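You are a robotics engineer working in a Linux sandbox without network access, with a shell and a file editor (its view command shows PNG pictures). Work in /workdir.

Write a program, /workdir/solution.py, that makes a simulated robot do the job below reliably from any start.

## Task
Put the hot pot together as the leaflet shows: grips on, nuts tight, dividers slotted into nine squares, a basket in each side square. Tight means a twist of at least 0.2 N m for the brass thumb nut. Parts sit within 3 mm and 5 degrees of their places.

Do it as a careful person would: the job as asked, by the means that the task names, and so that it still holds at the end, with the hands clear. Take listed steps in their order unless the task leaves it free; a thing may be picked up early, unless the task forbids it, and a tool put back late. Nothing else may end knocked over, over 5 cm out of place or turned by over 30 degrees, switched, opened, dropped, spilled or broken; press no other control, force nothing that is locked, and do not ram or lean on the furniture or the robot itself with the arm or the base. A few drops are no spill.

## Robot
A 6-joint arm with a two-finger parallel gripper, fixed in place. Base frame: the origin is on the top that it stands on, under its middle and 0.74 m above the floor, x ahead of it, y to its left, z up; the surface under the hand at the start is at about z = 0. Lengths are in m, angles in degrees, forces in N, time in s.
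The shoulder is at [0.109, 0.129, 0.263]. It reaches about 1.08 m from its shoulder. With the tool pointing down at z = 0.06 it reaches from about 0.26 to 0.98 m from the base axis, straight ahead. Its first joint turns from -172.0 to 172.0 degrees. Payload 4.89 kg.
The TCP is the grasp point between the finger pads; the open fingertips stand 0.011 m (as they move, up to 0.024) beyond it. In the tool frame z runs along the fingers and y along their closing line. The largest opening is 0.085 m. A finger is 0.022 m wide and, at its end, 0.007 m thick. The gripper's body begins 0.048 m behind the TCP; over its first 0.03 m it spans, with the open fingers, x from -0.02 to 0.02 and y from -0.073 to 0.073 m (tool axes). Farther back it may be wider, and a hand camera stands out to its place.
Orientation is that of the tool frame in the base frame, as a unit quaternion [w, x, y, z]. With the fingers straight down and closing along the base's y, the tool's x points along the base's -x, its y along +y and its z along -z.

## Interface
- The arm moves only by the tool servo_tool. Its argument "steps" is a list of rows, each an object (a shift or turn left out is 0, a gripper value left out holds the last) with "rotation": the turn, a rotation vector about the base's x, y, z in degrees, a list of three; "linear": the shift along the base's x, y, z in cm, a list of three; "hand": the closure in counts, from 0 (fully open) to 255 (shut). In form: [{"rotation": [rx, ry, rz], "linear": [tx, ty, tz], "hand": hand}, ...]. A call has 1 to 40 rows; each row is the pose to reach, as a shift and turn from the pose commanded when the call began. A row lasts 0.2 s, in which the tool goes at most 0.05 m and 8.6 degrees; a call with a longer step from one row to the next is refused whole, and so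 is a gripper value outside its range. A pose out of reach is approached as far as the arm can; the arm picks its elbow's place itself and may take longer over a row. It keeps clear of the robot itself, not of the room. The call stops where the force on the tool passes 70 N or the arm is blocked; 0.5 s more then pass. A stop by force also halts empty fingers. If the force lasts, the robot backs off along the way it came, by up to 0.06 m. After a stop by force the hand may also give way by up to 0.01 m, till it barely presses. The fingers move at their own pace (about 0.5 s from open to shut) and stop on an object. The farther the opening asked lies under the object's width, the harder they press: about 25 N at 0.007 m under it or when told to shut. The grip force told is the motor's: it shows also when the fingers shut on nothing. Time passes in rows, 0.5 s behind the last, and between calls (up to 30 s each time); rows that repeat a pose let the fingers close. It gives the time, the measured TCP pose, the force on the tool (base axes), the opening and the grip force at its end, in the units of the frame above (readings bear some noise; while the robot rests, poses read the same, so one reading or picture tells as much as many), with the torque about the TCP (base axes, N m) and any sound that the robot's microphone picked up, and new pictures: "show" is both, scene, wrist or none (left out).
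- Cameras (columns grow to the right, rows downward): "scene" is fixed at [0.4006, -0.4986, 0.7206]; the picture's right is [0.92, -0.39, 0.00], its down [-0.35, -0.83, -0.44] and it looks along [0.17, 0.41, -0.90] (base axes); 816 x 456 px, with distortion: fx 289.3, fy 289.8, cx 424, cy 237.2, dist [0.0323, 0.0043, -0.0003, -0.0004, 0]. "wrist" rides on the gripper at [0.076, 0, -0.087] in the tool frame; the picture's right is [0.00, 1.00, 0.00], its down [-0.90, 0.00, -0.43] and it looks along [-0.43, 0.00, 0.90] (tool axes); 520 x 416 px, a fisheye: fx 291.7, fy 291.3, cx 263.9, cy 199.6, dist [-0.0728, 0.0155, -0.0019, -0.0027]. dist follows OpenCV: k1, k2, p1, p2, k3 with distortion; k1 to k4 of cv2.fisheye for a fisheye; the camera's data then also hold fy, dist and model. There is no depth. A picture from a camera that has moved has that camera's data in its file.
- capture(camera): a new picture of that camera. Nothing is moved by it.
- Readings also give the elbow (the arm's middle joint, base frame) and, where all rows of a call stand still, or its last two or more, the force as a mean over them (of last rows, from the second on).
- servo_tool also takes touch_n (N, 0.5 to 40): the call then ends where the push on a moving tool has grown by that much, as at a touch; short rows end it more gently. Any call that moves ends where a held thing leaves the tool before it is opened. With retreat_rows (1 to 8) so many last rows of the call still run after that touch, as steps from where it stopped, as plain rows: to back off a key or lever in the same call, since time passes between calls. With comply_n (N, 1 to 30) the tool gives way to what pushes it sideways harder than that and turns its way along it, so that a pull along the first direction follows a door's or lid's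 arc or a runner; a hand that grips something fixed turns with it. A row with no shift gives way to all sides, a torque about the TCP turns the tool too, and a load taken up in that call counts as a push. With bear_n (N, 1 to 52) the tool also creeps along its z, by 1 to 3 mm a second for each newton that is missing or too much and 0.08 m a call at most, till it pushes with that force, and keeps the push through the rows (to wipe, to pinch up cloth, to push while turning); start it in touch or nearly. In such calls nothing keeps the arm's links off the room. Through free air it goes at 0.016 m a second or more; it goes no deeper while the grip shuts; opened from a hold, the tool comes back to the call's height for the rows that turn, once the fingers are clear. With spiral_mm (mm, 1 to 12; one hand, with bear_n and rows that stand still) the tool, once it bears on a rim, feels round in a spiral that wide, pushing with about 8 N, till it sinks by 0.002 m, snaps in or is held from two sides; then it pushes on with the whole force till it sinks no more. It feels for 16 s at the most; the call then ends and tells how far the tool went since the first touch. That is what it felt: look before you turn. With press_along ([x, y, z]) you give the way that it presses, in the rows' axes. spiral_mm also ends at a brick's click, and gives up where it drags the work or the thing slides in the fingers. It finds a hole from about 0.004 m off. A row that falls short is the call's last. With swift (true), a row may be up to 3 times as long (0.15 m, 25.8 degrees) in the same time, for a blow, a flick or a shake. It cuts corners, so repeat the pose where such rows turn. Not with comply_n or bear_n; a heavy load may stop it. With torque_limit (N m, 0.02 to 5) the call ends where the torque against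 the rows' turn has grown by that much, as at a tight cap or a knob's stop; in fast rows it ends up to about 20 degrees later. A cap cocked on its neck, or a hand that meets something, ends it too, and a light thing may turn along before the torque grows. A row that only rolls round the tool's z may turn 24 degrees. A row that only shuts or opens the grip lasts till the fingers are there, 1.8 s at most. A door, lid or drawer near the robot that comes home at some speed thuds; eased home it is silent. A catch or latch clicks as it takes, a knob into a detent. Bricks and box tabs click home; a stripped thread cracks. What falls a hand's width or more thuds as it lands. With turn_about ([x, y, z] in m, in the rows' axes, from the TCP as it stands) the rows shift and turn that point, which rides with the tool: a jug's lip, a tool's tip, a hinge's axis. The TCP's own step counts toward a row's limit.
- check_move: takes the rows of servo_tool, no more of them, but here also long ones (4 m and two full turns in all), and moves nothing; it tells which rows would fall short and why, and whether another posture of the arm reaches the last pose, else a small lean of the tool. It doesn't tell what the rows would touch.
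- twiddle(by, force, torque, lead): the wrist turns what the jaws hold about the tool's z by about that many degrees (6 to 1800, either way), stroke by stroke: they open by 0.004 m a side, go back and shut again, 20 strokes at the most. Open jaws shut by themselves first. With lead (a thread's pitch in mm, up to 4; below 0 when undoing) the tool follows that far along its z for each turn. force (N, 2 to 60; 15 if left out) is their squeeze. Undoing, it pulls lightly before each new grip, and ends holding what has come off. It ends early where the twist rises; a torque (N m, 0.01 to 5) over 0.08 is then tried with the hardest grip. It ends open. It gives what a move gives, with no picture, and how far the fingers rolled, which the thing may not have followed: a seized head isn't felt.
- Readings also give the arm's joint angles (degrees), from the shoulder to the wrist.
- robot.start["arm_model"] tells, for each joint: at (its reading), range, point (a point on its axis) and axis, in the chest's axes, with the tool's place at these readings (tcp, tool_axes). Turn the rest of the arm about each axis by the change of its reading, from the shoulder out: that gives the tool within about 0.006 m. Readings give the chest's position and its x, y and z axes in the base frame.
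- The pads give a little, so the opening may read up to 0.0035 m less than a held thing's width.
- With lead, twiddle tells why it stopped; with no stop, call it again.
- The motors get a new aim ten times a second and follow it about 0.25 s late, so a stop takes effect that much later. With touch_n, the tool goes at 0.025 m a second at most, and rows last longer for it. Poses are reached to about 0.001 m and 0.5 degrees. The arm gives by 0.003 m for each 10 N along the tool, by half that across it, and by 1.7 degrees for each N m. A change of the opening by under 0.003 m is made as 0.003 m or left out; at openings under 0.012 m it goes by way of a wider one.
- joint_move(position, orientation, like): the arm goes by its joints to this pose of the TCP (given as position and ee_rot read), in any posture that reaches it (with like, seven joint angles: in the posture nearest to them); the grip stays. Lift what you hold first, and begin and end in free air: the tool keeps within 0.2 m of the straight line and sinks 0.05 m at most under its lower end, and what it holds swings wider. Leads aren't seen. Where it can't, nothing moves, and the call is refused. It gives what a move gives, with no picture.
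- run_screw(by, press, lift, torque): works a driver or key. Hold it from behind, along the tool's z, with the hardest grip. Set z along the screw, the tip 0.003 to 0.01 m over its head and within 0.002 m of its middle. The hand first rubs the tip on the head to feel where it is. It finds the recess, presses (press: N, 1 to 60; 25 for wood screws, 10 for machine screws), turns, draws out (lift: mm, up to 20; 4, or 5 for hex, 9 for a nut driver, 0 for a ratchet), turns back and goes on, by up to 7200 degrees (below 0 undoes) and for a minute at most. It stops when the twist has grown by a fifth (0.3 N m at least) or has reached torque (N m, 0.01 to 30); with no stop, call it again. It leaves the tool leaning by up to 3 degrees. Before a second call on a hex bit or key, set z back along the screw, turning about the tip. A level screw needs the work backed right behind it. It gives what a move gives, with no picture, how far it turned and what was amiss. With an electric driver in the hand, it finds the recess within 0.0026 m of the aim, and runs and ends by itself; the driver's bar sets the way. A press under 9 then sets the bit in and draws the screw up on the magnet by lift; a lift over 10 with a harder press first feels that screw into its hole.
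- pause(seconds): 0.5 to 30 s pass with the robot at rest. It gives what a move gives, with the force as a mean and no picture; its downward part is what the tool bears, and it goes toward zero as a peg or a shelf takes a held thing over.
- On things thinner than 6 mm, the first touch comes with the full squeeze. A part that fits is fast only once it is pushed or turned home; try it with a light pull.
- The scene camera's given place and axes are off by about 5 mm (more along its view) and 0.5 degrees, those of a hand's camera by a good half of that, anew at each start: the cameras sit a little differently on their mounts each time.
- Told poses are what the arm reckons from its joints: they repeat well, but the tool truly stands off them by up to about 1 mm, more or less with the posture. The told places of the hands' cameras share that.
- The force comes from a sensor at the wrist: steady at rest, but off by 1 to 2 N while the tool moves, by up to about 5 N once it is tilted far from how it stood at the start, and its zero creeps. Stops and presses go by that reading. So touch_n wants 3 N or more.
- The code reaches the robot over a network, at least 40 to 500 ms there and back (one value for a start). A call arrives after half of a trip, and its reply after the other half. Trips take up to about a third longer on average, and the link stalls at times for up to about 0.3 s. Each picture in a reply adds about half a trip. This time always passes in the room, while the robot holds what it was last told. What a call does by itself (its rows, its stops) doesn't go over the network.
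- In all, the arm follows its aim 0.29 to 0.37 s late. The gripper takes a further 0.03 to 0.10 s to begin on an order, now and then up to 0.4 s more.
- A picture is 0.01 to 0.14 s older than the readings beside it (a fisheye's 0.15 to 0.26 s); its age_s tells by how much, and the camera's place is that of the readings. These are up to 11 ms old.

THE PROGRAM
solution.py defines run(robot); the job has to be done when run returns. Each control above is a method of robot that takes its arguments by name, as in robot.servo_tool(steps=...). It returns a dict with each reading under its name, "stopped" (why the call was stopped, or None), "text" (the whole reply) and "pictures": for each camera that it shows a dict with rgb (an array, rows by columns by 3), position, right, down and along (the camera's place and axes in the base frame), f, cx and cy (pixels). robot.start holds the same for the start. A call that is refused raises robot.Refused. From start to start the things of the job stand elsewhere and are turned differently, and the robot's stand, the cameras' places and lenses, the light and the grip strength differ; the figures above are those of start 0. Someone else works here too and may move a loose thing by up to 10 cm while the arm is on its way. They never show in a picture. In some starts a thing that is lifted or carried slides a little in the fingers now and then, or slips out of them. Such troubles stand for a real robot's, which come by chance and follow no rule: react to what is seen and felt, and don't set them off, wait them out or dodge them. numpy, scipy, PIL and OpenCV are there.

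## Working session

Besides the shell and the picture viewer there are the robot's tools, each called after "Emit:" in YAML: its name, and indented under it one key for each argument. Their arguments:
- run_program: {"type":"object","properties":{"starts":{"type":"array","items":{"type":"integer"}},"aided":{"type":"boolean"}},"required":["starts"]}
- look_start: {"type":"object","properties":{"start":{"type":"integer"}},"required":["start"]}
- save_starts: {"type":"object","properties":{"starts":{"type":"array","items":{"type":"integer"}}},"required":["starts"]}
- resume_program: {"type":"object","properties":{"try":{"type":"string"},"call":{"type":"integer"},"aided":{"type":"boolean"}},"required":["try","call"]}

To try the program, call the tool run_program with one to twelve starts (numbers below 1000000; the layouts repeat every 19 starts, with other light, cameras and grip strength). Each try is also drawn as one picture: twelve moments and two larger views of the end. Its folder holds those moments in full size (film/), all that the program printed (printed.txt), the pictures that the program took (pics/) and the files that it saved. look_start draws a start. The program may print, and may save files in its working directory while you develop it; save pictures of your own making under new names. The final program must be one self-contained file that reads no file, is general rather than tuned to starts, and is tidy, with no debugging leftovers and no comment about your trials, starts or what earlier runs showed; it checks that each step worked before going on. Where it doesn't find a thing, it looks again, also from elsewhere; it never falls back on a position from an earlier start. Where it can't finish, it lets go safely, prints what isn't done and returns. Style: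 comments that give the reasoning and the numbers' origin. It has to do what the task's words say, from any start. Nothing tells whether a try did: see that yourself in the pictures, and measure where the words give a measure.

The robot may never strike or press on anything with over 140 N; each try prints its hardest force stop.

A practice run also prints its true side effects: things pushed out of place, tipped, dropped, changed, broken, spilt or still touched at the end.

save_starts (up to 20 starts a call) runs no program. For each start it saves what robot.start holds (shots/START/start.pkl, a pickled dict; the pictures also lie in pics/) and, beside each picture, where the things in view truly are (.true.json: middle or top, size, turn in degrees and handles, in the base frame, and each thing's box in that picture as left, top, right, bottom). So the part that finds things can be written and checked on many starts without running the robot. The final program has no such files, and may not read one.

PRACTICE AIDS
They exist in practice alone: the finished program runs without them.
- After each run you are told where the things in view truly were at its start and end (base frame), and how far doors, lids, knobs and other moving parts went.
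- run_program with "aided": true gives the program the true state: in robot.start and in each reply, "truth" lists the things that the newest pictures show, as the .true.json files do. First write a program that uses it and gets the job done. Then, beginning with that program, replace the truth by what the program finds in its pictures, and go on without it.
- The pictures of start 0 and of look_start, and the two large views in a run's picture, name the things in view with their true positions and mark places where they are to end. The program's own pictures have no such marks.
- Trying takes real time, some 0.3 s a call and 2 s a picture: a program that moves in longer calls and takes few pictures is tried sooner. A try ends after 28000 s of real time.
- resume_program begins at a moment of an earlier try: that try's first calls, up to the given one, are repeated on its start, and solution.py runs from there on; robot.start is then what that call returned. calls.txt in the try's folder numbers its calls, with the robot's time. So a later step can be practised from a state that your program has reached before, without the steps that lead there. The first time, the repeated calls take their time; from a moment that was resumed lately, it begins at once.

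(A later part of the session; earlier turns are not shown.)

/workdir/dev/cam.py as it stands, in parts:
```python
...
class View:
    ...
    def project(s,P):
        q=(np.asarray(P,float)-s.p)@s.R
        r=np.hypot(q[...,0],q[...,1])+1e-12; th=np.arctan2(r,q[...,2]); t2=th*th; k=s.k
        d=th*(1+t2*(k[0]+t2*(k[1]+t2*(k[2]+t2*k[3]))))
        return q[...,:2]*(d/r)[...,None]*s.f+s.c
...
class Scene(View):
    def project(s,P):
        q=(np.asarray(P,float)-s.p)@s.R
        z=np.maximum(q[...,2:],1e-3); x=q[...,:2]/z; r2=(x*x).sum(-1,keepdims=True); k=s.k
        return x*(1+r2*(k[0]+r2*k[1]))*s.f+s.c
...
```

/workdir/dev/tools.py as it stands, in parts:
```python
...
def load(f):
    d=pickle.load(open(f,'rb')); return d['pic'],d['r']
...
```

```bash
cd /workdir; cat dev/fit1.py; cat dev/e5.py; cat dev/tools.py; cat dev/sheet.py
```

```text
import sys,glob; sys.path.insert(0,'dev')
from cam import *; from tools import *
R='runs/004_start3/'
files=sorted(glob.glob(R+'pot*.pkl'))+sorted(glob.glob(R+'lug*.pkl'))+sorted(glob.glob(R+'gd*.pkl'))
views=[View(load(f)[0]) for f in files]
names='x y yaw Rm r h lx lw lz'.split()
P=np.array([0.303,-0.489,-93,0.1115,0.002,0.068,0.16,0.033,0.058]+[0]*6)
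phi=np.radians(np.arange(0,360,2.))
def model(P,v):
    x,y,yaw,Rm,r,h,lx,lw,lz=P[:9]; v.mount(P[9:15]); A=Rz(yaw); o=np.array([x,y,0])
    cam=(v.p-o)@A
    rad=np.stack([np.cos(phi),np.sin(phi),0*phi],1); T=np.stack([-np.sin(phi),np.cos(phi),0*phi],1)
    c=rad*Rm+[0,0,h]; n=unit(np.cross(T,c-cam)); n*=np.sign((n*rad).sum(1))[:,None]
    pts=[c+r*n]; tan=[T]; out=[n]; ok=[(rad@cam<Rm-0.01)]
    for s in (1,-1):
        t=np.linspace(-0.9,0.9,24)
        pts.append(np.stack([0*t+s*lx,t*lw,0*t+lz],1)); tan.append(np.tile([0,1.,0],(24,1))); out.append(np.tile([s*1.,0,0],(24,1))); ok.append(np.full(24,cam[0]*s<lx))
        for e in (1,-1):
            t=np.linspace(0.122,0.157,14)
            pts.append(np.stack([s*t,0*t+e*lw,0*t+lz],1)); tan.append(np.tile([1.,0,0],(14,1))); out.append(np.tile([0,e*1.,0],(14,1))); ok.append(np.full(14,cam[1]*e<lw))
    return np.vstack(pts)@A.T+o,np.vstack(tan)@A.T,np.vstack(out)@A.T,np.concatenate(ok)
def edges(v,X,T,O,ok,K):
    uv=v.project(X); t=unit(v.project(X+T*1e-4)-uv); n=np.stack([t[:,1],-t[:,0]],1)
    n*=np.sign(((v.project(X+O*1e-4)-uv)*n).sum(1))[:,None]
    s=np.arange(-K-4,K+4.01,0.5)
    g=np.mean([sample(v.green,uv[:,None]+n[:,None]*s[None,:,None]+t[:,None]*d) for d in(-1,0,1)],0)
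    ok=ok&np.isfinite(g).all(1); g=np.nan_to_num(g)
    w=np.r_[np.ones(6),0,-np.ones(6)]/6
    d=ndi.convolve1d(g,w,axis=1); d[:,:8]=-99; d[:,-8:]=-99
    i=d.argmax(1); rows=np.arange(len(i))[:,None]
    seg=g[rows,i[:,None]+np.arange(-8,9)]
    gi=seg[:,1:4].mean(1); go=seg[:,-4:-1].mean(1)
    fr=(seg[:,4:-4]-gi[:,None])/(go-gi+1e-9)[:,None]
    pos=s[i]+(4.5-fr.sum(1))*0.5
    ok&=(go>16)&(gi<0.55*go)&(gi>-8)&(abs(pos-s[i])<1)
    return uv+n*pos[:,None],n,ok
for K in (14,8,4,3,2):
    obs=[]
    for v in views:
        X,T,O,ok=model(P,v); e,n,ok=edges(v,X,T,O,ok,K)
        ok&=~((e[:,1]>240)&(abs(e[:,0]-262)>80)|(e[:,1]>365))
        obs.append((e,n,ok))
    def res(P):
        return np.concatenate([((v.project(model(P,v)[0])-e)*n).sum(1)[ok] for v,(e,n,ok) in zip(views,obs)])
    sol=least_squares(res,P,loss='cauchy',f_scale=max(0.3,K/6),x_scale=[1e-3,1e-3,.3]+[1e-3]*9+[3e-3]*3); P=sol.x
    r=res(P); print(K,len(r),np.median(abs(r))*1.48,dict(zip(names,np.round(P[:9],5).tolist())),np.round(P[9:12]*1e3,2),np.round(np.degrees(P[12:]),3))
np.save('dev/fit1.npy',P)
for f,v,(e,n,ok) in zip(files,views,obs):
    def rs(d):
        Q=P.copy(); Q[:3]+=d[:3]; Q[5]+=d[3]; Q[8]+=d[3]
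        return ((v.project(model(Q,v)[0])-e)*n).sum(1)[ok]
    s=least_squares(rs,np.zeros(4),loss='cauchy',f_scale=.3,x_scale=[1e-3,1e-3,.3,1e-3])
    print(f[-9:],ok.sum(),np.round(s.x*[1e3,1e3,1,1e3],2),round(np.median(abs(rs(np.zeros(4))))*1.48,3),round(np.median(abs(rs(s.x)))*1.48,3), v.table)
ims=[]
for i in (0,2,4,6,8,10,12,22):
    v=views[i]; e,n,ok=obs[i]; uv=v.project(model(P,v)[0]); r=((e-uv)*n).sum(1)
    im=cv2.resize(v.raw[:,:,::-1],None,fx=2,fy=2,interpolation=cv2.INTER_CUBIC)
    for a,b,c in zip(uv[ok],n[ok],r[ok]):
        cv2.line(im,tuple(((a+.25)*2).round().astype(int).tolist()),tuple(((a+.25+b*c*20)*2).round().astype(int).tolist()),(0,0,255) if c>0 else (255,0,0),1)
    ims.append(im[:700])
cv2.imwrite('v/a.png',np.vstack([np.hstack(ims[i:i+2]) for i in (0,2,4)]))
def run(robot):
    a = Arm(robot)
    C=np.array([0.3036,-0.4901,0.0]); yaw=-92.87
    u=Rz(yaw)@[1,0,0]; v=Rz(yaw)@[0,1,0]
    O=np.array([0.276,-0.1915,0]); n=Rz(-3)@[0,1,0]
    a.move([0.16,-0.66,0.25])
    sc=robot.start['pictures']['scene']
    for k,(y,p,h) in enumerate(((-90,0,0),(-90,0,255),(0,0,0),(0,0,cnt(0.035)),(-180,0,cnt(0.016)))):
        a.move([0.40,-0.60,0.34],down(y,p),hand=h,hold=3); a.snap(f'grp{k}','scene')
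    a.move([0.4,-0.5,0.34],down(-90))
    a.move([0.4,-0.5,0.4],down(-140,50),hand=0,hold=2); a.snap('boom')
    a.move([0.4,-0.5,0.34],down(-90))
    a.move([0.3,-0.35,0.25])
    for i,(off,at,ty) in enumerate(((0.06,v*0.036,yaw),(0.02,-v*0.036,yaw),(-0.02,u*0.036,yaw+90),(-0.06,-u*0.036,yaw+90))):
        g=O+n*off
        a.move(g+[0,0,0.2],down(-3,-20),hand=cnt(0.016))
        show('b',a.move(g+[0,0,0.11],hold=3)); a.snap(f'd{i}_before')
        show('c',a.move(g+[0,0,0.066],step=0.02,touch_n=6))
        show('d',a.move(a.p,hand=255,hold=3)); a.snap(f'd{i}_closed')
        show('e',a.move(g+[0,0,0.11],step=0.01,hold=1))
        show('e',a.move(g+[0,0,0.2],step=0.03,hold=1)); a.snap(f'd{i}_held')
        a.move(C+at+[0,0,0.2],down(ty,-20))
        show('g',a.move(C+at+[0,0,0.135],hold=4)); a.snap(f'd{i}_over'); a.snap(f'd{i}_scene','scene')
        show('h',a.move(C+at+[0,0,0.055],touch_n=6,step=0.005)); a.snap(f'd{i}_down')
        show('pause',robot.pause(seconds=0.5))
        show('open',a.move(a.p,hand=cnt(0.016),hold=2))
        show('up',a.move(C+at+[0,0,0.2],hold=2))
        a.look_at(C+[0,0,0.05],0.27,-3,-20,f'd{i}_done')
    for i,(b,at) in enumerate((([0.4025,-0.713,0],u),([0.2245,-0.77,0],v),([0.0595,-0.721,0],-v))):
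        g=np.array(b)
        a.move(g+[0,0,0.25],down(-70),hand=cnt(0.045))
        show('b',a.move(g+[0,0,0.16],hold=3)); a.snap(f'b{i}_before')
        show('c',a.move(g+[0,0,0.105],step=0.02))
        show('d',a.move(a.p,hand=255,hold=3)); a.snap(f'b{i}_closed')
        show('e',a.move(g+[0,0,0.26],step=0.03,hold=1)); a.snap(f'b{i}_held')
        a.move(C+at*0.0735+[0,0,0.26],down(-48))
        show('g',a.move(C+at*0.0735+[0,0,0.185],hold=4)); a.snap(f'b{i}_over')
        show('h',a.move(C+at*0.0735+[0,0,0.10],touch_n=4,step=0.005)); a.snap(f'b{i}_down')
        show('open',a.move(a.p,hand=cnt(0.03),hold=2))
        show('up',a.move(a.p+[0,0,0.12],hold=2))
    a.look_at(C+[0,0,0.05],0.3,-3,-20,f'b_done')
import pickle,cv2,numpy as np
def load(f):
    d=pickle.load(open(f,'rb')); return d['pic'],d['r']
def crop(rgb,x0,y0,x1,y1,s,interp=cv2.INTER_NEAREST):
    return cv2.resize(np.ascontiguousarray(rgb[y0:y1,x0:x1,::-1]),None,fx=s,fy=s,interpolation=interp)
import sys,pickle,cv2,numpy as np
# usage: sheet.py out scale cols files...
out,sc,cols=sys.argv[1],float(sys.argv[2]),int(sys.argv[3]); ims=[]
for f in sys.argv[4:]:
    rot=f.endswith('@'); f=f.rstrip('@')
    if f.endswith('.pkl'): im=pickle.load(open(f,'rb'))['pic']['rgb'][:,:,::-1].copy()
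    else: im=cv2.imread(f)
    if rot: im=im[::-1,::-1].copy()
    im=cv2.resize(im,None,fx=sc,fy=sc,interpolation=cv2.INTER_CUBIC)
    cv2.putText(im,f.split('/')[-1][:-4],(5,20),0,0.6,(0,255,255),2); ims.append(im)
H=max(i.shape[0] for i in ims);W=max(i.shape[1] for i in ims)
ims=[cv2.copyMakeBorder(i,0,H-i.shape[0],0,W-i.shape[1],0) for i in ims]
while len(ims)%cols: ims.append(ims[0]*0)
cv2.imwrite(out,np.vstack([np.hstack(ims[i:i+cols]) for i in range(0,len(ims),cols)]))
```

```bash
cd /workdir; python3 dev/sheet.py v/a.png 1 2 shots/0/pics/*scene.png shots/3/pics/*scene.png shots/7/pics/*scene.png shots/9/pics/*scene.png; ls shots/0 shots/0/pics; cat shots/0/pics/*scene.true.json | head -c 3000; python3 -c "
import pickle;d=pickle.load(open('shots/0/start.pkl','rb'));print(d.keys());print(d['arm_model'])"
```

```text
shots/0:
pics
start.pkl

shots/0/pics:
000_scene.json
000_scene.png
000_scene.true.json
000_wrist.json
000_wrist.png
000_wrist.true.json
{"time_s": 0.0, "things": [{"name": "hot pot", "centre": [0.58, -0.306, 0.042], "size": [0.32, 0.227, 0.084], "yaw": -180.0, "tilt": 0, "foot_top_z": [0.0, 0.084], "box": [395, 224, 524, 319]}, {"name": "divider", "centre": [0.918, -0.213, 0.039], "size": [0.206, 0.002, 0.058], "yaw": -102.0, "tilt": 0, "foot_top_z": [0.01, 0.068], "box": [536, 163, 572, 234]}, {"name": "divider", "centre": [0.879, -0.204, 0.039], "size": [0.206, 0.002, 0.058], "yaw": -102.0, "tilt": 0, "foot_top_z": [0.01, 0.068], "box": [524, 165, 558, 236]}, {"name": "divider", "centre": [0.839, -0.196, 0.039], "size": [0.206, 0.002, 0.058], "yaw": -102.0, "tilt": 180, "foot_top_z": [0.01, 0.068], "box": [511, 167, 543, 238]}, {"name": "divider", "centre": [0.8, -0.187, 0.039], "size": [0.206, 0.002, 0.058], "yaw": -102.0, "tilt": 180, "foot_top_z":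 [0.01, 0.068], "box": [498, 169, 528, 240]}, {"name": "dipping basket", "centre": [0.574, -0.111, 0.055], "size": [0.054, 0.054, 0.11], "yaw": 140.0, "tilt": 0, "foot_top_z": [0.0, 0.11], "box": [417, 193, 437, 224]}, {"name": "dipping basket", "centre": [0.094, -0.444, 0.055], "size": [0.054, 0.054, 0.11], "yaw": -120.0, "tilt": 0, "foot_top_z": [0.0, 0.11], "box": [248, 404, 293, 440]}, {"name": "dipping basket", "centre": [0.324, -0.289, 0.055], "size": [0.054, 0.054, 0.11], "yaw": -45.0, "tilt": 0, "foot_top_z": [0.0, 0.11], "box": [347, 291, 373, 318]}, {"name": "dipping basket", "centre": [0.225, -0.304, 0.055], "size": [0.054, 0.054, 0.11], "yaw": 6.0, "tilt": 0, "foot_top_z": [0.0, 0.11], "box": [306, 313, 336, 342]}, {"name": "wooden grip", "centre": [0.235, -0.521, 0.007], "size": [0.028, 0.08, 0.014], "yaw": 116.0, "tilt": 0, "foot_top_z": [0.0, 0.014], "box": [334, 406, 374, 453]}, {"name": "wooden grip", "centre": [0.415, -0.047, 0.007], "size": [0.028, 0.08, 0.014], "yaw": 61.0, "tilt": 0, "foot_top_z": [0.0, 0.014], "box": [352, 210, 382, 223]}, {"name": "brass thumb nut", "centre": [0.366, -0.424, 0.007], "size": [0.026, 0.026, 0.014], "yaw": -165.0, "tilt": 0, "foot_top_z": [0.0, 0.014], "box": [391, 348, 403, 360]}, {"name": "brass thumb nut", "centre": [0.283, -0.404, 0.007], "size": [0.026, 0.026, 0.014], "yaw": -81.0, "tilt": 0, "foot_top_z": [0.0, 0.014], "box": [354, 354, 366, 367]}]}dict_keys(['stopped', 'text', 'clock', 'position', 'ee_rot', 'ft_force', 'ft_torque', 'opening', 'grip_force', 'joint angles', 'elbow', 'chest position', 'chest axes', 'pictures', 'arm_model'])
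{'at': [-21.04, -8.85, 0.0, 111.89, 103.03, 90.1, -21.02], 'range': [[-170.0, 170.0], [-95.0, 112.0], [0.0, 0.0], [2.0, 164.0], [-66.0, 273.0], [-170.0, 170.0], [-175.0, 175.0]], 'point': [[0.06, 0.0, 0.0], [0.1095, 0.1288, 0.0], [0.1095, 0.1288, 0.0], [0.0015, 0.03, 0.42], [0.3579, -0.1071, 0.3315], [0.4035, 0.0114, 0.3315], [0.4968, -0.0246, 0.2315]], 'axis': [[0.0, 0.0, 1.0], [0.359, 0.9334, 0.0], [0.0, 0.0, 0.0], [0.359, 0.9334, 0.0], [-0.359, -0.9334, 0.0], [-0.9334, 0.359, 0.0001], [-0.0008, -0.0017, -1.0]], 'slides': [False, False, False, False, False, False, False], 'tcp': [0.4967, -0.0249, 0.0895], 'tool_axes': [[-1.0, 0.0002, 0.0008], [0.0002, 1.0, -0.0017], [-0.0008, -0.0017, -1.0]]}
```

View /workdir/v/a.png

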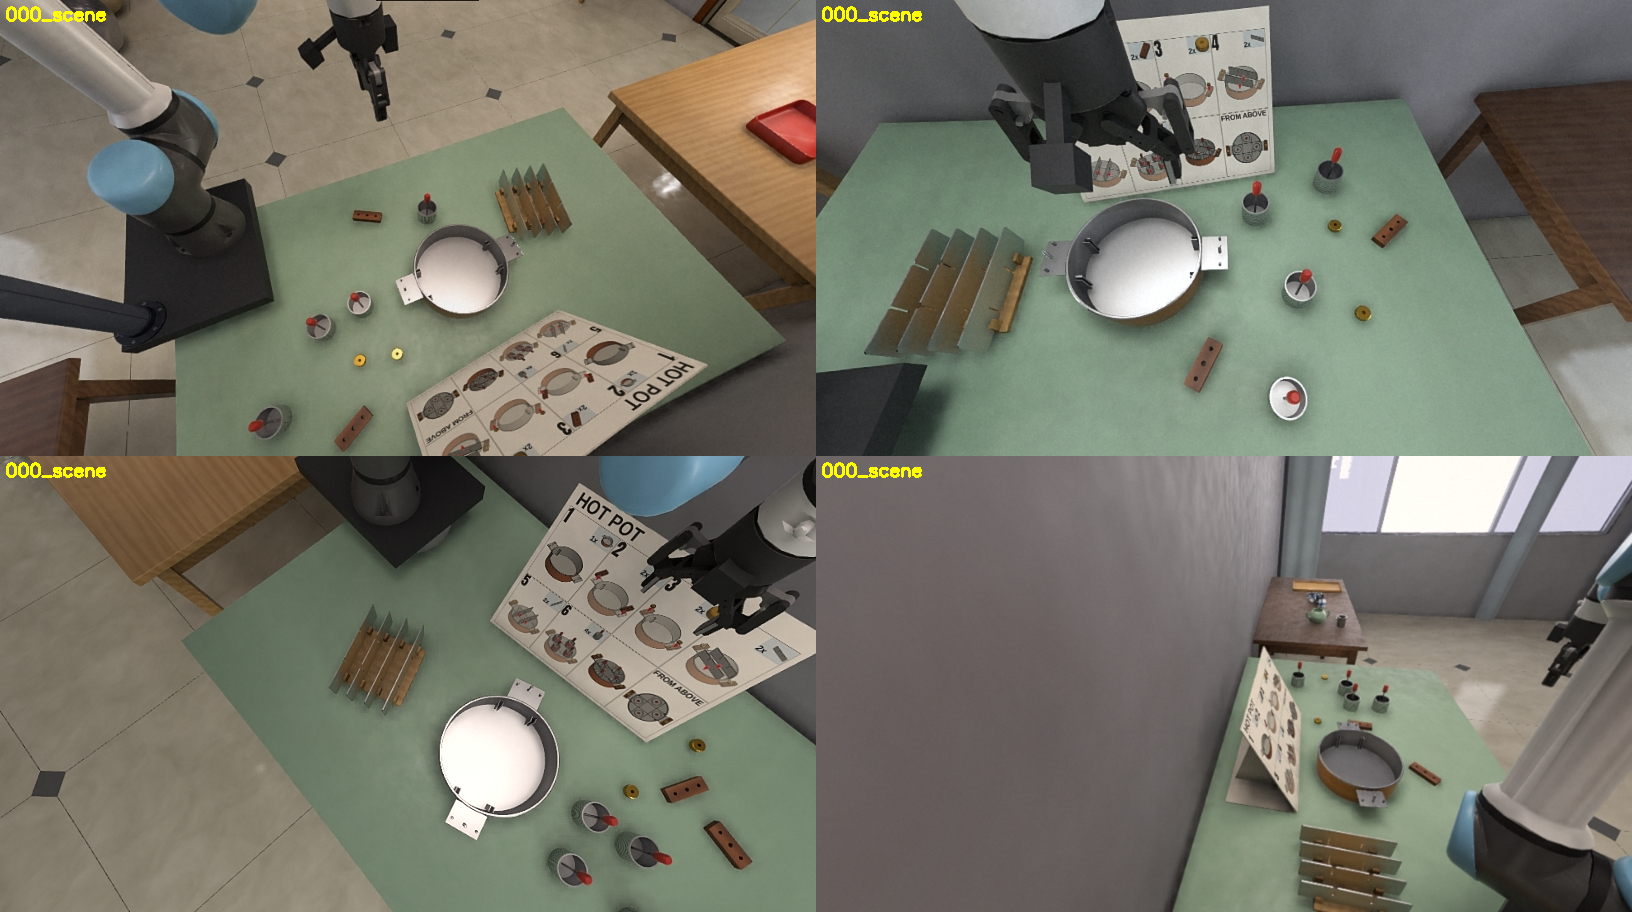

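```bash
cd /workdir; cat > dev/lay.py <<'E'
import sys,json,pickle,glob; sys.path.insert(0,'dev')
from cam import *
tiles=[]
S=190
for k in range(19):
    st=pickle.load(open(f'shots/{k}/start.pkl','rb'))
    pic=st['pictures']['scene']; v=Scene(pic)
    g=np.stack(np.meshgrid(np.arange(1.1,-1.1,-1/S),np.arange(1.2,-0.6,-1/S)),-1)[...,::-1]
    P=np.concatenate([g,0*g[...,:1]],-1); uv=v.project(P).astype(np.float32)
    q=(P-v.p)@v.R; uv[(q[...,2]<0.05)|(np.hypot(q[...,0],q[...,1])/np.maximum(q[...,2],1e-3)>2.2)]=-1
    im=cv2.remap(pic['rgb'][:,:,::-1].copy(),uv[...,0],uv[...,1],cv2.INTER_LINEAR)
    px=lambda p:(int((1.1-p[1])*S),int((1.2-p[0])*S))
    cv2.circle(im,px((0.06,0)),4,(0,0,255),-1); cv2.circle(im,px((0.06,0)),int(.92*S),(0,0,255),1)
    cv2.circle(im,px(st['position']),4,(255,0,255),-1); cv2.circle(im,px(v.p),4,(0,255,255),-1)
    cv2.putText(im,f"{k} z{st['position'][2]:.2f}",(5,20),0,0.6,(0,255,255),2)
    tiles.append(im)
tiles.append(tiles[0]*0)
cv2.imwrite('v/a.png',np.vstack([np.hstack(tiles[i:i+4]) for i in range(0,12,4)]))
cv2.imwrite('v/b.png',np.vstack([np.hstack(tiles[i:i+4]) for i in range(12,20,4)]))
E
python3 dev/lay.py
```

```text
(no output)
```

View /workdir/v/a.png

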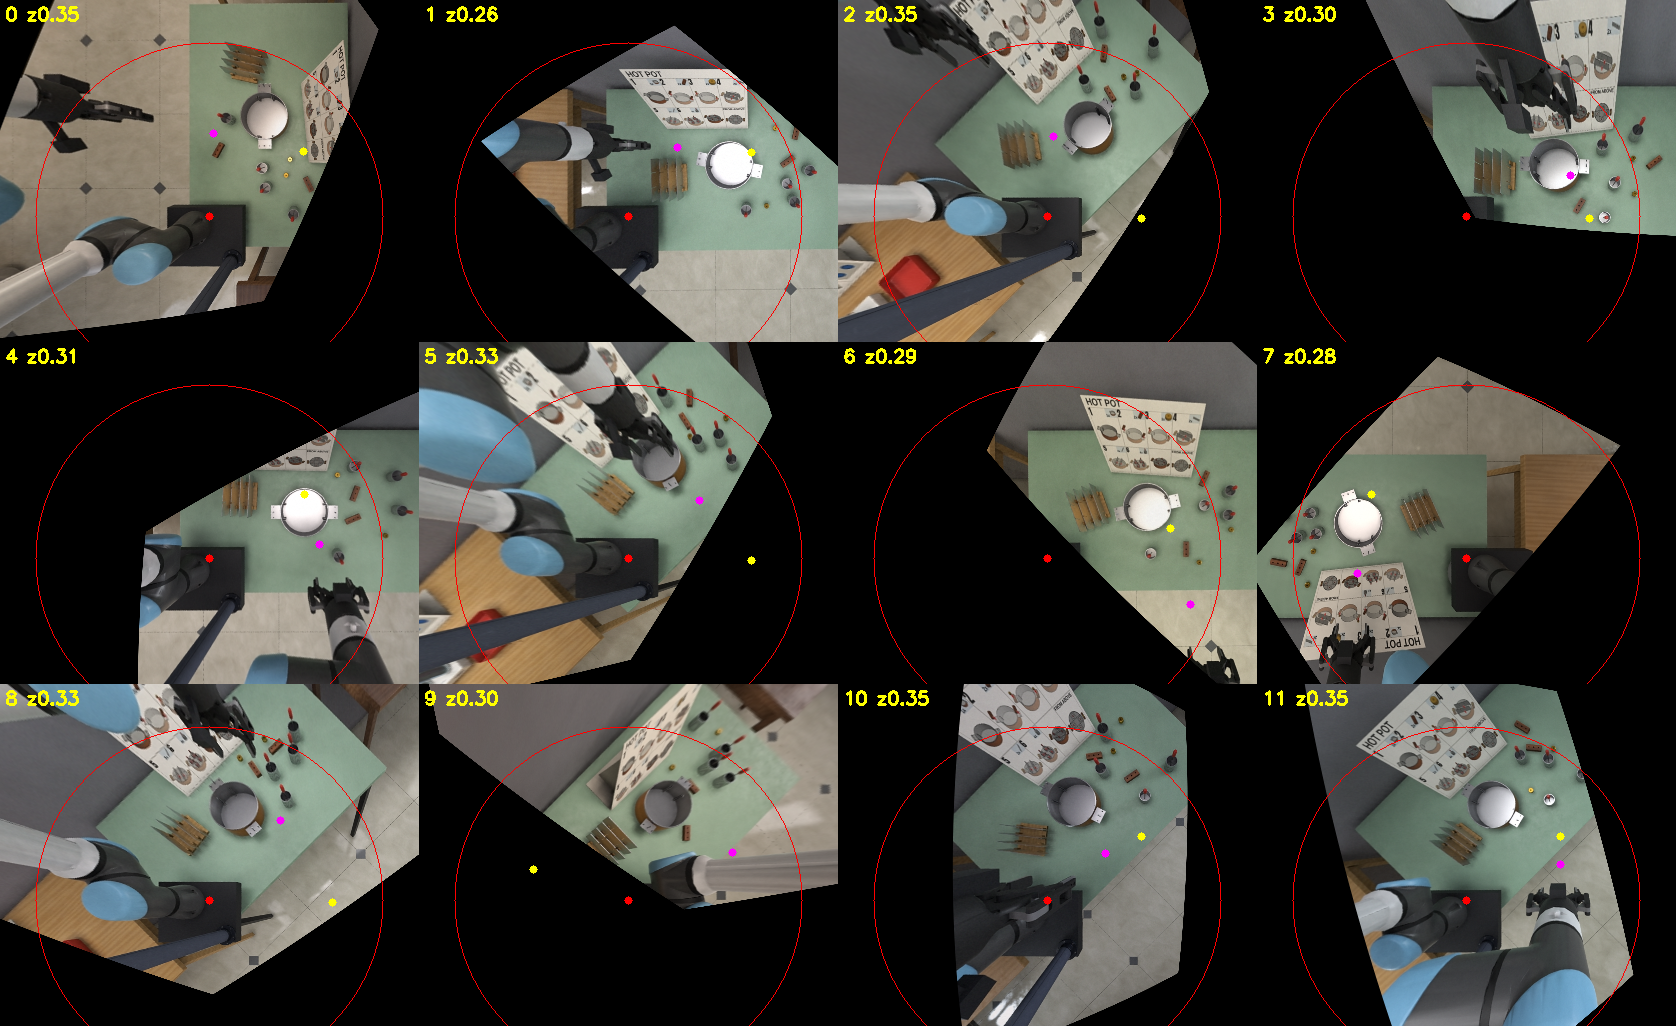

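View /workdir/v/b.png

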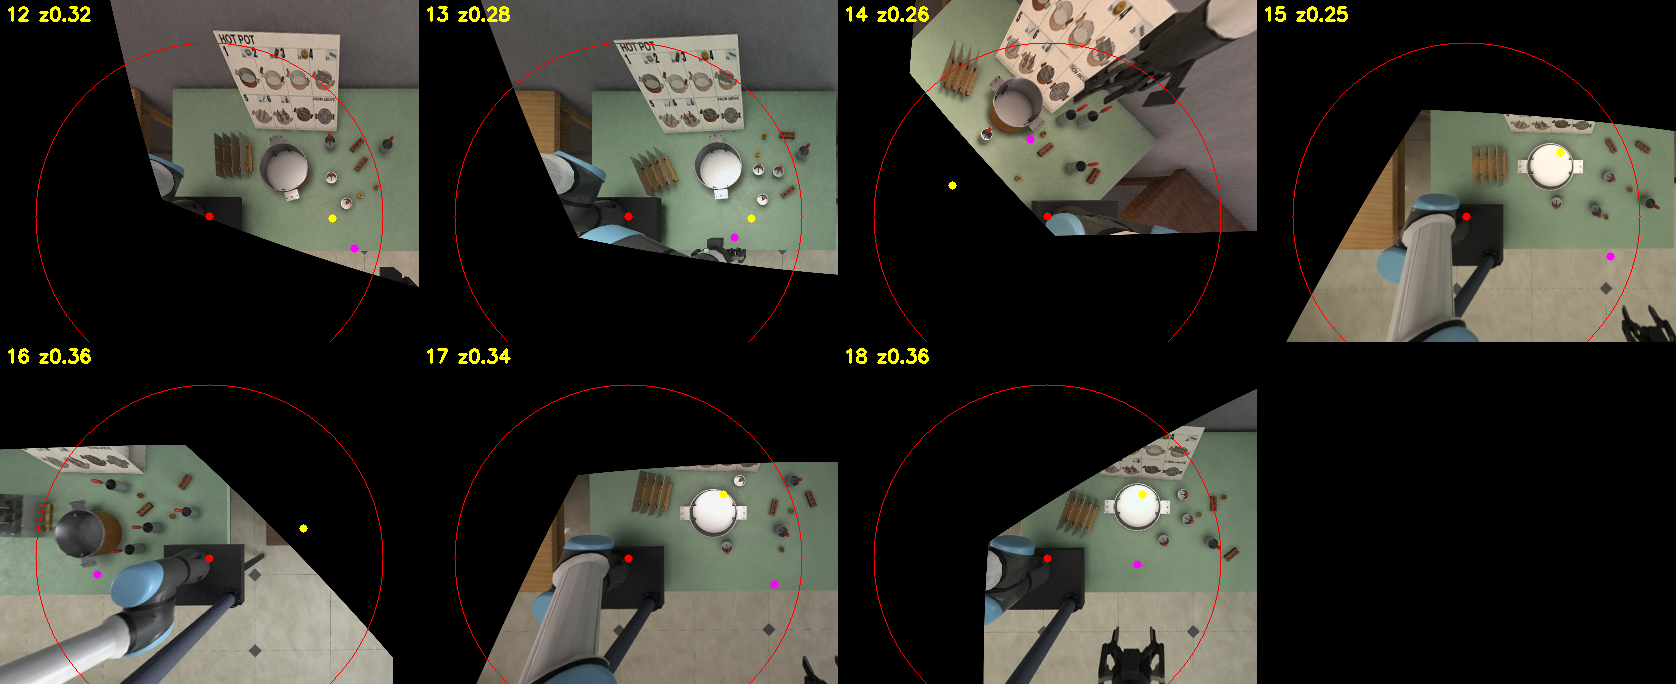

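```bash
cd /workdir; python3 dev/sheet.py v/a.png 1.1 3 runs/005_start3/g_{before,closed,held,over,over2,down}.pkl runs/006_start3/n_{before,held,over}.pkl; python3 dev/sheet.py v/b.png 1.1 3 runs/009_start3/d0_{before,held,over}.pkl runs/009_start3/d2_{over,down,done}.pkl runs/009_start3/b0_{before,over}.pkl runs/009_start3/b_done.pkl; python3 -c "
import pickle
for k in range(19):
    d=pickle.load(open(f'shots/{k}/start.pkl','rb'));print(k,d['chest position'],d['chest axes'][0],d['arm_model']['point'][0],d['position'],d['joint angles'],d['pictures']['wrist']['f'])"
```

```text
0 [0.0, -0.0, 0.263] [1.0, 0.0004, 0.0] [0.06, 0.0, 0.0] [0.4966, -0.0245, 0.3522] [-21.0, -8.8, 0.0, 111.9, 103.0, 90.1, -21.0] 291.7
1 [0.0001, -0.0, 0.2631] [1.0, 0.0, 0.0] [0.06, 0.0, 0.0] [0.4211, -0.2591, 0.2553] [-53.2, -2.5, 0.0, 121.6, 119.0, 90.0, -53.2] 291.7
2 [-0.0, 0.0002, 0.2631] [1.0, 0.0002, 0.0] [0.06, 0.0, 0.0] [0.482, -0.0316, 0.3527] [-22.7, -11.0, 0.0, 113.6, 102.6, 90.0, -22.7] 291.7
3 [-0.0002, 0.0001, 0.2628] [1.0, 0.0, 0.0] [0.06, 0.0, 0.0] [0.2751, -0.551, 0.3044] [-81.8, 14.4, 0.0, 94.7, 109.1, 90.0, -81.8] 291.7
4 [0.0002, -0.0, 0.2631] [1.0, 0.0, 0.0] [0.06, 0.0, 0.0] [0.1364, -0.5794, 0.306] [-95.8, 13.4, 0.0, 95.7, 109.1, 90.0, -95.8] 291.7
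5 [0.0001, 0.0, 0.263] [1.0, 0.0002, 0.0] [0.06, 0.0, 0.0] [0.3647, -0.374, 0.327] [-66.9, -1.4, 0.0, 109.0, 107.7, 90.1, -67.0] 291.7
6 [-0.0001, 0.0, 0.263] [1.0, -0.0004, 0.0] [0.06, 0.0, 0.0] [-0.18, -0.7546, 0.2902] [-117.3, 43.1, 0.0, 53.0, 96.2, 90.1, -117.2] 291.7
7 [0.0, 0.0, 0.263] [1.0, 0.0, 0.0] [0.06, 0.0, 0.0] [-0.0206, 0.5696, 0.2791] [84.6, 13.5, 0.0, 99.7, 113.2, 90.0, 84.5] 291.7
8 [0.0001, 0.0, 0.2631] [1.0, 0.0, 0.0] [0.06, 0.0, 0.0] [0.4814, -0.3739, 0.3314] [-55.3, 9.6, 0.0, 96.5, 106.1, 90.0, -55.3] 291.7
9 [0.0, 0.0, 0.263] [1.0, 0.0002, 0.0] [0.06, 0.0, 0.0] [0.3114, -0.5507, 0.2987] [-78.2, 16.5, 0.0, 92.8, 109.3, 90.1, -78.2] 291.7
10 [-0.0002, -0.0001, 0.2628] [1.0, 0.0002, 0.0] [0.06, 0.0, 0.0] [0.3097, -0.3053, 0.348] [-70.6, -15.4, 0.0, 117.6, 102.4, 90.1, -70.8] 291.7
11 [-0.0, -0.0001, 0.2631] [1.0, 0.0, 0.0] [0.06, 0.0, 0.0] [0.2499, -0.4972, 0.3469] [-83.8, 4.8, 0.0, 99.7, 104.4, 89.8, -83.5] 291.7
12 [0.0, -0.0001, 0.263] [1.0, -0.0004, 0.0] [0.06, 0.0, 0.0] [-0.1076, -0.7679, 0.3239] [-112.1, 41.8, 0.0, 50.2, 91.9, 90.1, -112.0] 291.7
13 [0.0002, -0.0, 0.2631] [1.0, -0.0004, 0.0] [0.06, 0.0, 0.0] [-0.051, -0.5586, 0.2772] [-114.8, 12.9, 0.0, 100.9, 113.8, 90.1, -114.8] 291.7
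14 [-0.0, 0.0, 0.263] [1.0, 0.0, 0.0] [0.06, 0.0, 0.0] [0.4683, 0.0855, 0.255] [-6.9, -6.6, 0.0, 125.2, 118.7, 90.0, -6.8] 291.7
15 [-0.0, 0.0001, 0.2628] [1.0, 0.0, 0.0] [0.06, 0.0, 0.0] [-0.1503, -0.7611, 0.2547] [-115.2, 43.6, 0.0, 57.2, 100.8, 90.0, -115.2] 291.7
16 [-0.0001, -0.0001, 0.2629] [1.0, -0.0004, 0.0] [0.06, 0.0, 0.0] [-0.0217, 0.5858, 0.3561] [84.9, 12.6, 0.0, 89.2, 101.7, 90.0, 84.9] 291.7
17 [0.0, 0.0, 0.2632] [1.0, -0.0004, 0.0] [0.06, 0.0, 0.0] [-0.0764, -0.7719, 0.3366] [-109.8, 41.3, 0.0, 49.3, 90.6, 90.0, -109.8] 291.7
18 [0.0002, 0.0002, 0.263] [1.0, 0.0, 0.0] [0.06, 0.0, 0.0] [0.0301, -0.4738, 0.3579] [-110.0, -3.6, 0.0, 106.4, 102.8, 90.0, -110.0] 291.7
```

View /workdir/v/a.png

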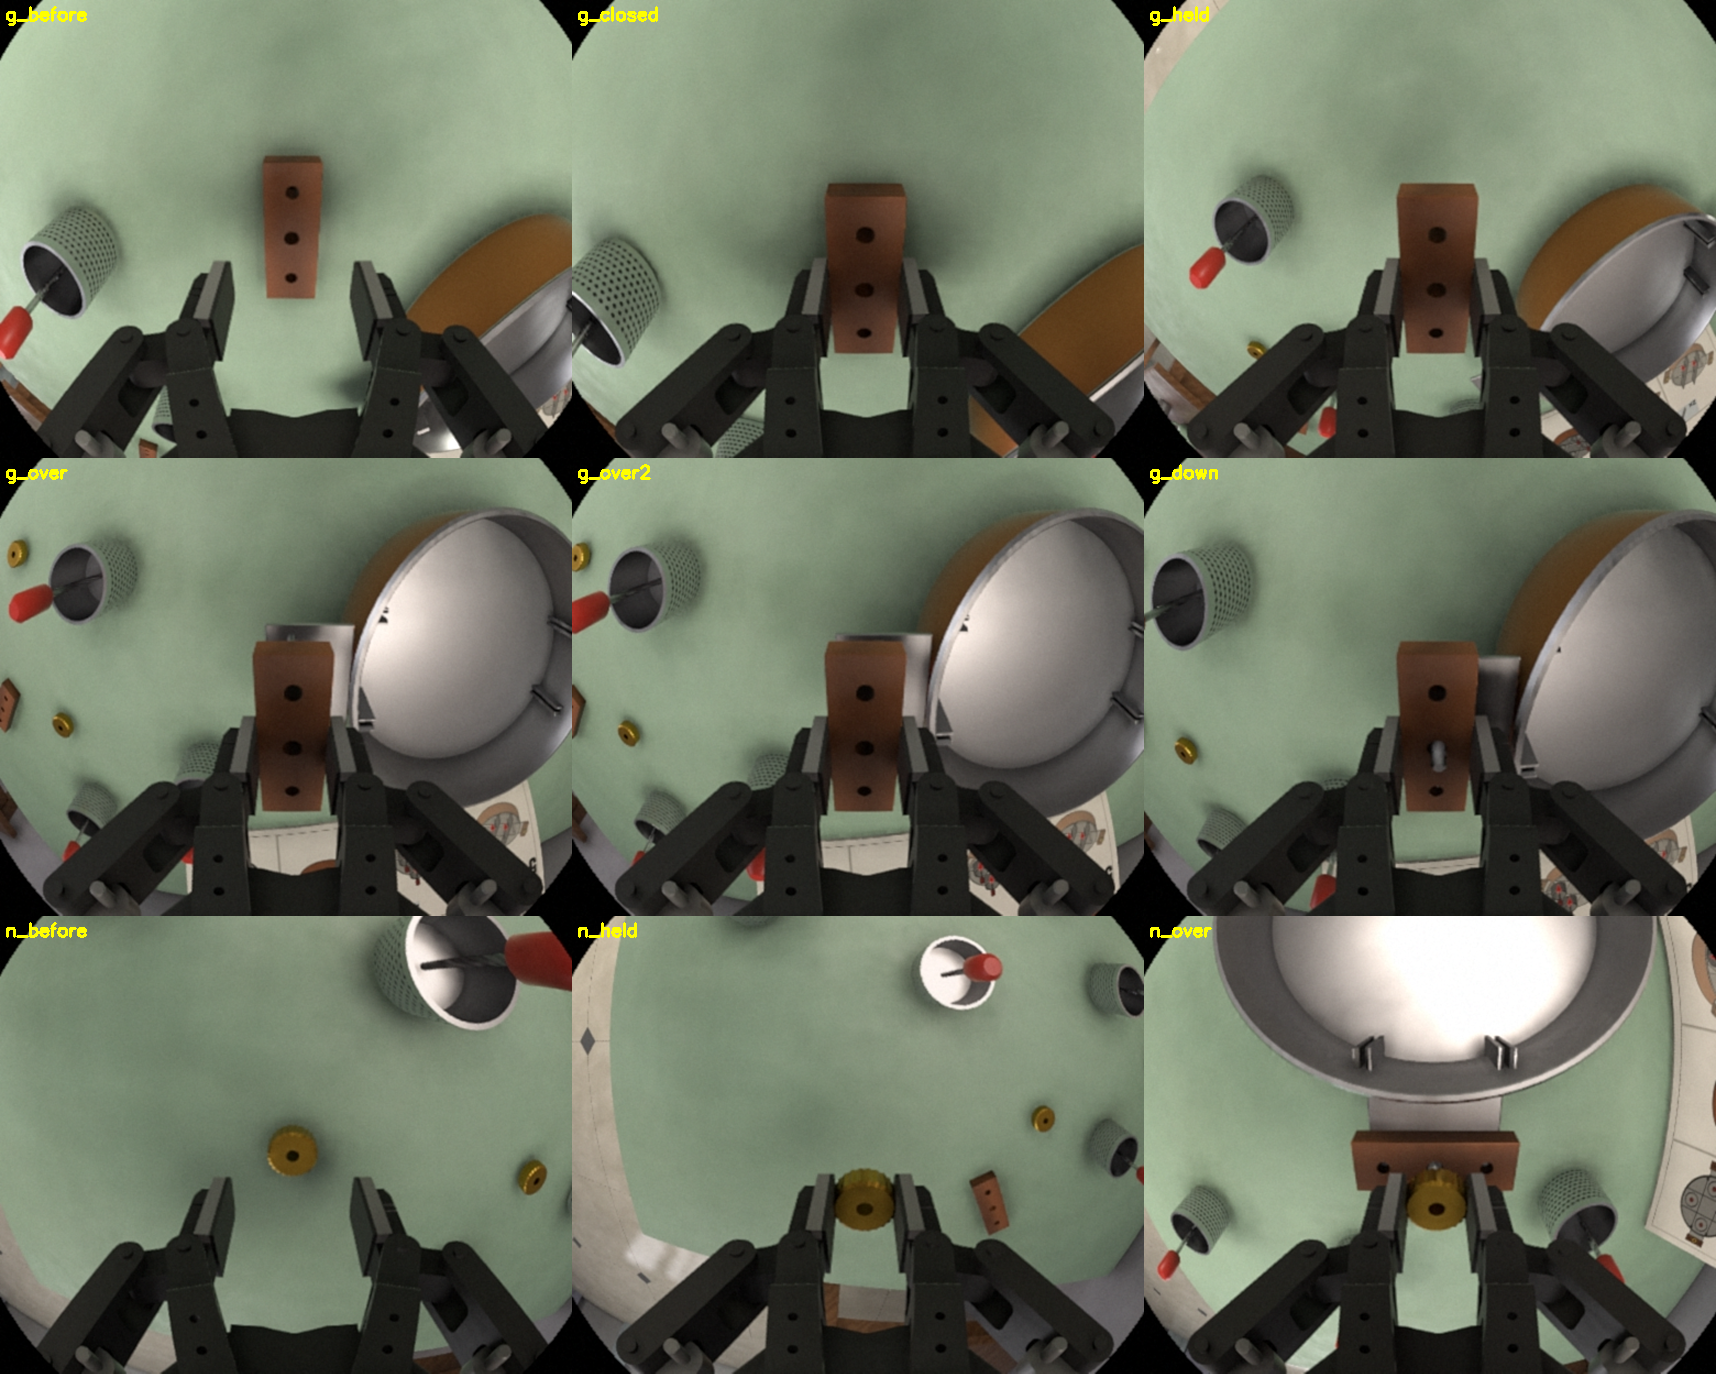

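View /workdir/v/b.png

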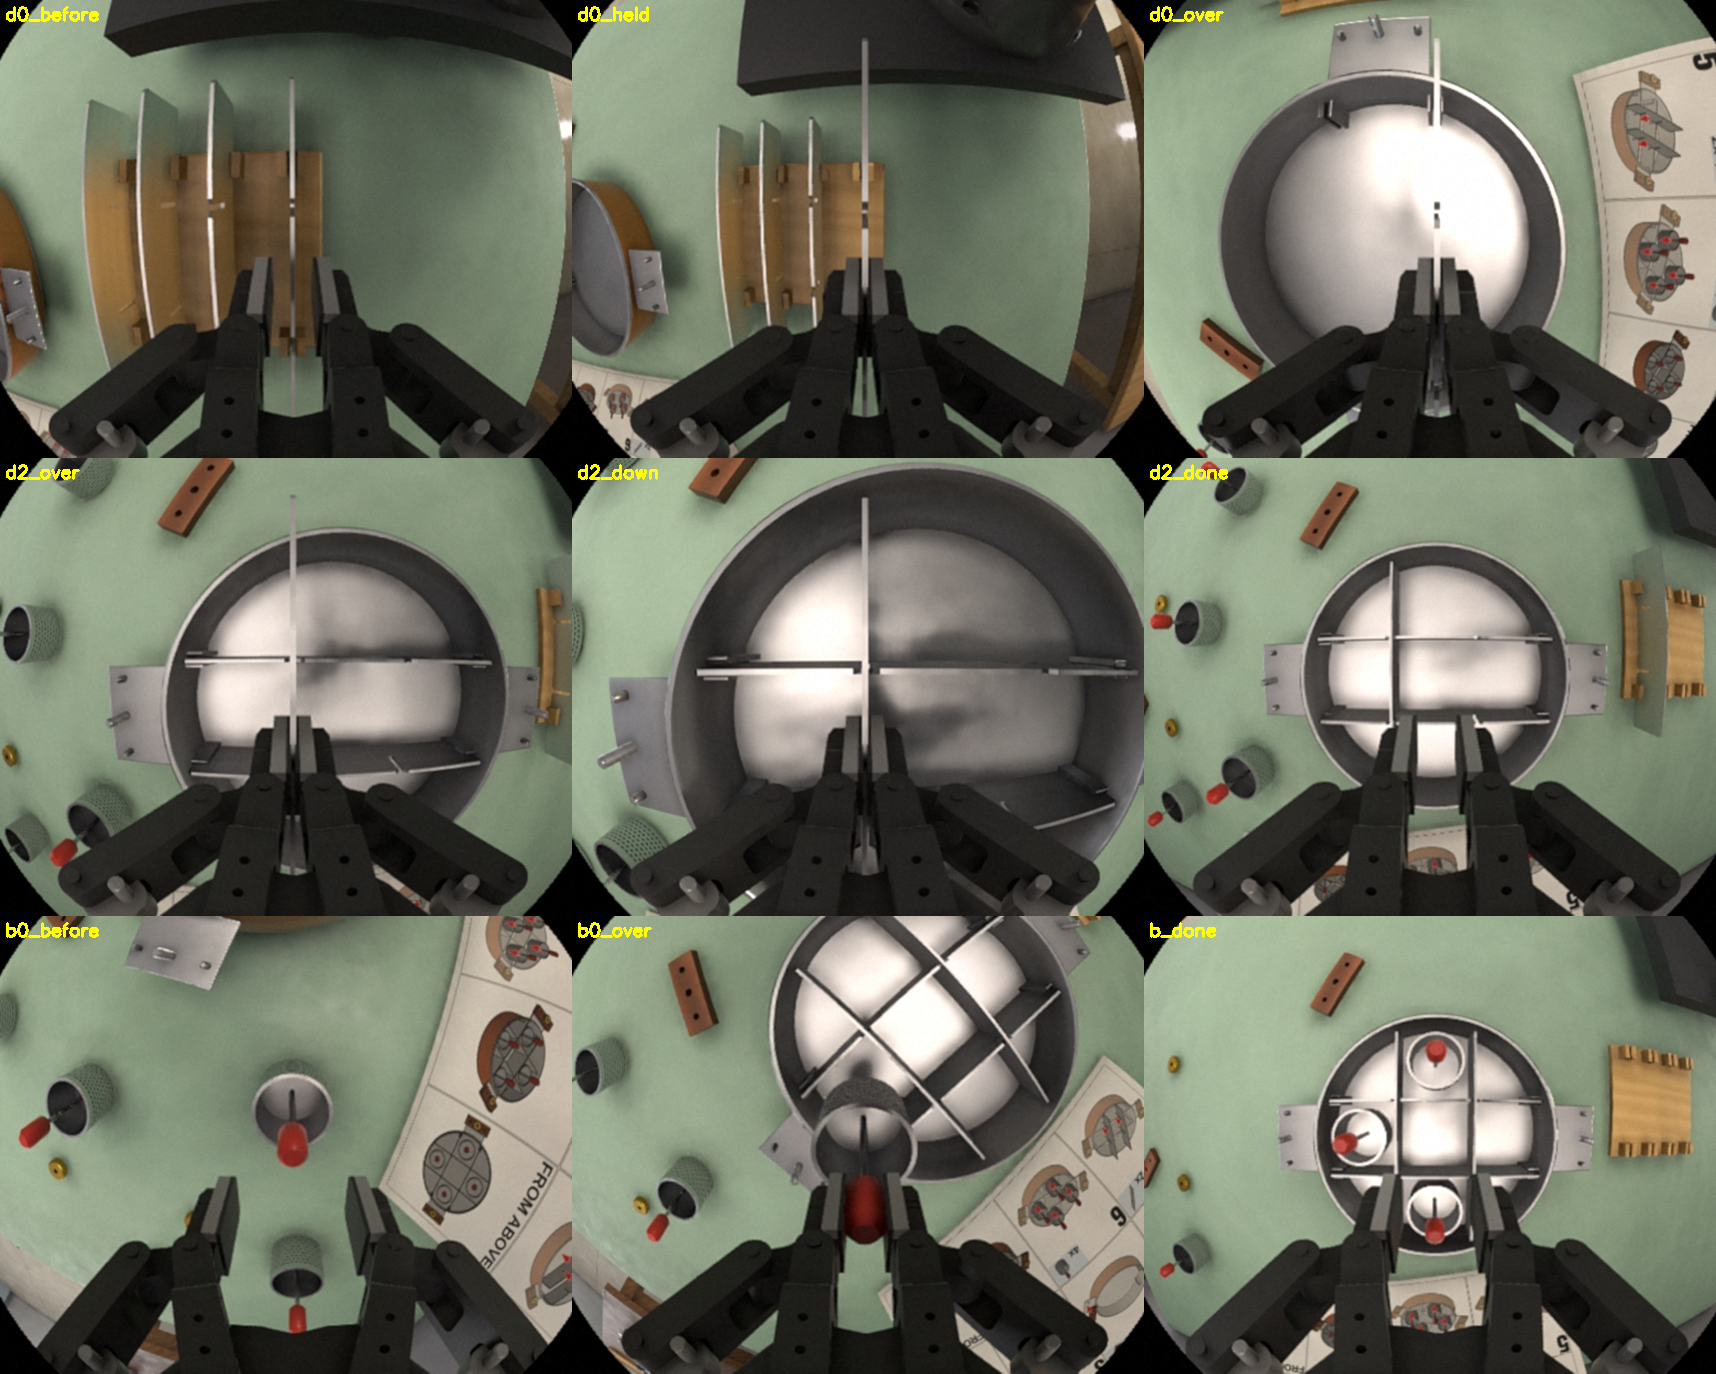

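```bash
cd /workdir; ls runs/009_start3 runs/009_start3/pics | head -30; cat runs/009_start3/pics/001_*.json | head -c 900; echo; tail -5 runs/009_start3/calls.txt | cut -c1-300; python3 - <<'E'
import pickle
d=pickle.load(open('runs/009_start3/d0_over.pkl','rb'))
print({k:v for k,v in d['pic'].items() if k!='rgb'}); print(d['last']); print(d['r'])
E
python3 dev/sheet.py v/a.png 1 3 runs/004_start3/hand{0,160,255}.pkl
```

```text
runs/009_start3:
b0_before.pkl
b0_closed.pkl
b0_down.pkl
b0_held.pkl
b0_over.pkl
b1_before.pkl
b1_closed.pkl
b1_down.pkl
b1_held.pkl
b1_over.pkl
b2_before.pkl
b2_closed.pkl
b2_down.pkl
b2_held.pkl
b2_over.pkl
b_done.pkl
boom.pkl
calls.txt
d0_before.pkl
d0_closed.pkl
d0_done.pkl
d0_down.pkl
d0_held.pkl
d0_over.pkl
d0_scene.pkl
d1_before.pkl
d1_closed.pkl
d1_done.pkl
d1_down.pkl

139 203.0 s capture
140 204.5 s servo_tool
141 206.1 s servo_tool
142 208.4 s servo_tool
143 208.4 s capture
{'position': array([ 0.3415, -0.4511,  0.2425]), 'right': array([ 9.988e-01, -4.870e-02,  5.000e-04]), 'down': array([-0.0486, -0.9944,  0.094 ]), 'along': array([-0.0041, -0.094 , -0.9956]), 'f': 291.7, 'cx': 263.9, 'cy': 199.6, 'fy': 291.3, 'dist': array([-0.0728,  0.0155, -0.0019, -0.0027]), 'model': 'fisheye', 'age_s': 0.205}
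{'stopped': None, 'text': "clock: 48.3\nposition: [0.339, -0.4922, 0.1348]\nee_rot: [-0.121, 0.713, 0.679, 0.126]\nft_force: [0.1, 0.2, -0.5]\nmean force: [0.31, 0.21, -1.19]\nft_torque: [-0.08, -0.01, 0.01]\nopening: 0.0019\ngrip_force: 18.5\njoint angles: [-76.6, 30.4, 0.0, 96.3, 107.3, 84.5, 15.3]\nelbow: [0.117, -0.2078, 0.63]\njoints allow a turn about the tool's z of: [160.0, -190.0]\nchest position: [-0.0002, 0.0001, 0.2628]\nchest axes: [[1.0, 0.0, 0.0], [0.0, 1.0, 0.0], [0.0, 0.0, 1.0]]", 'clock': 48.3, 'position': [0.339, -0.4922, 0.1348], 'ee_rot': [-0.121, 0.713, 0.679, 0.126], 'ft_force': [0.1, 0.2, -0.5], 'mean force': [0.31, 0.21, -1.19], 'ft_torque': [-0.08, -0.01, 0.01], 'opening': 0.0019, 'grip_force': 18.5, 'joint angles': [-76.6, 30.4, 0.0, 96.3, 107.3, 84.5, 15.3], 'elbow': [0.117, -0.2078, 0.63], "joints allow a turn about the tool's z of": [160.0, -190.0], 'chest position': [-0.0002, 0.0001, 0.2628], 'chest axes': [[1.0, 0.0, 0.0], [0.0, 1.0, 0.0], [0.0, 0.0, 1.0]]}
{'stopped': None, 'text': 'taken', 'taken': ''}cat: 'runs/009_start3/pics/001_*.json': No such file or directory
```

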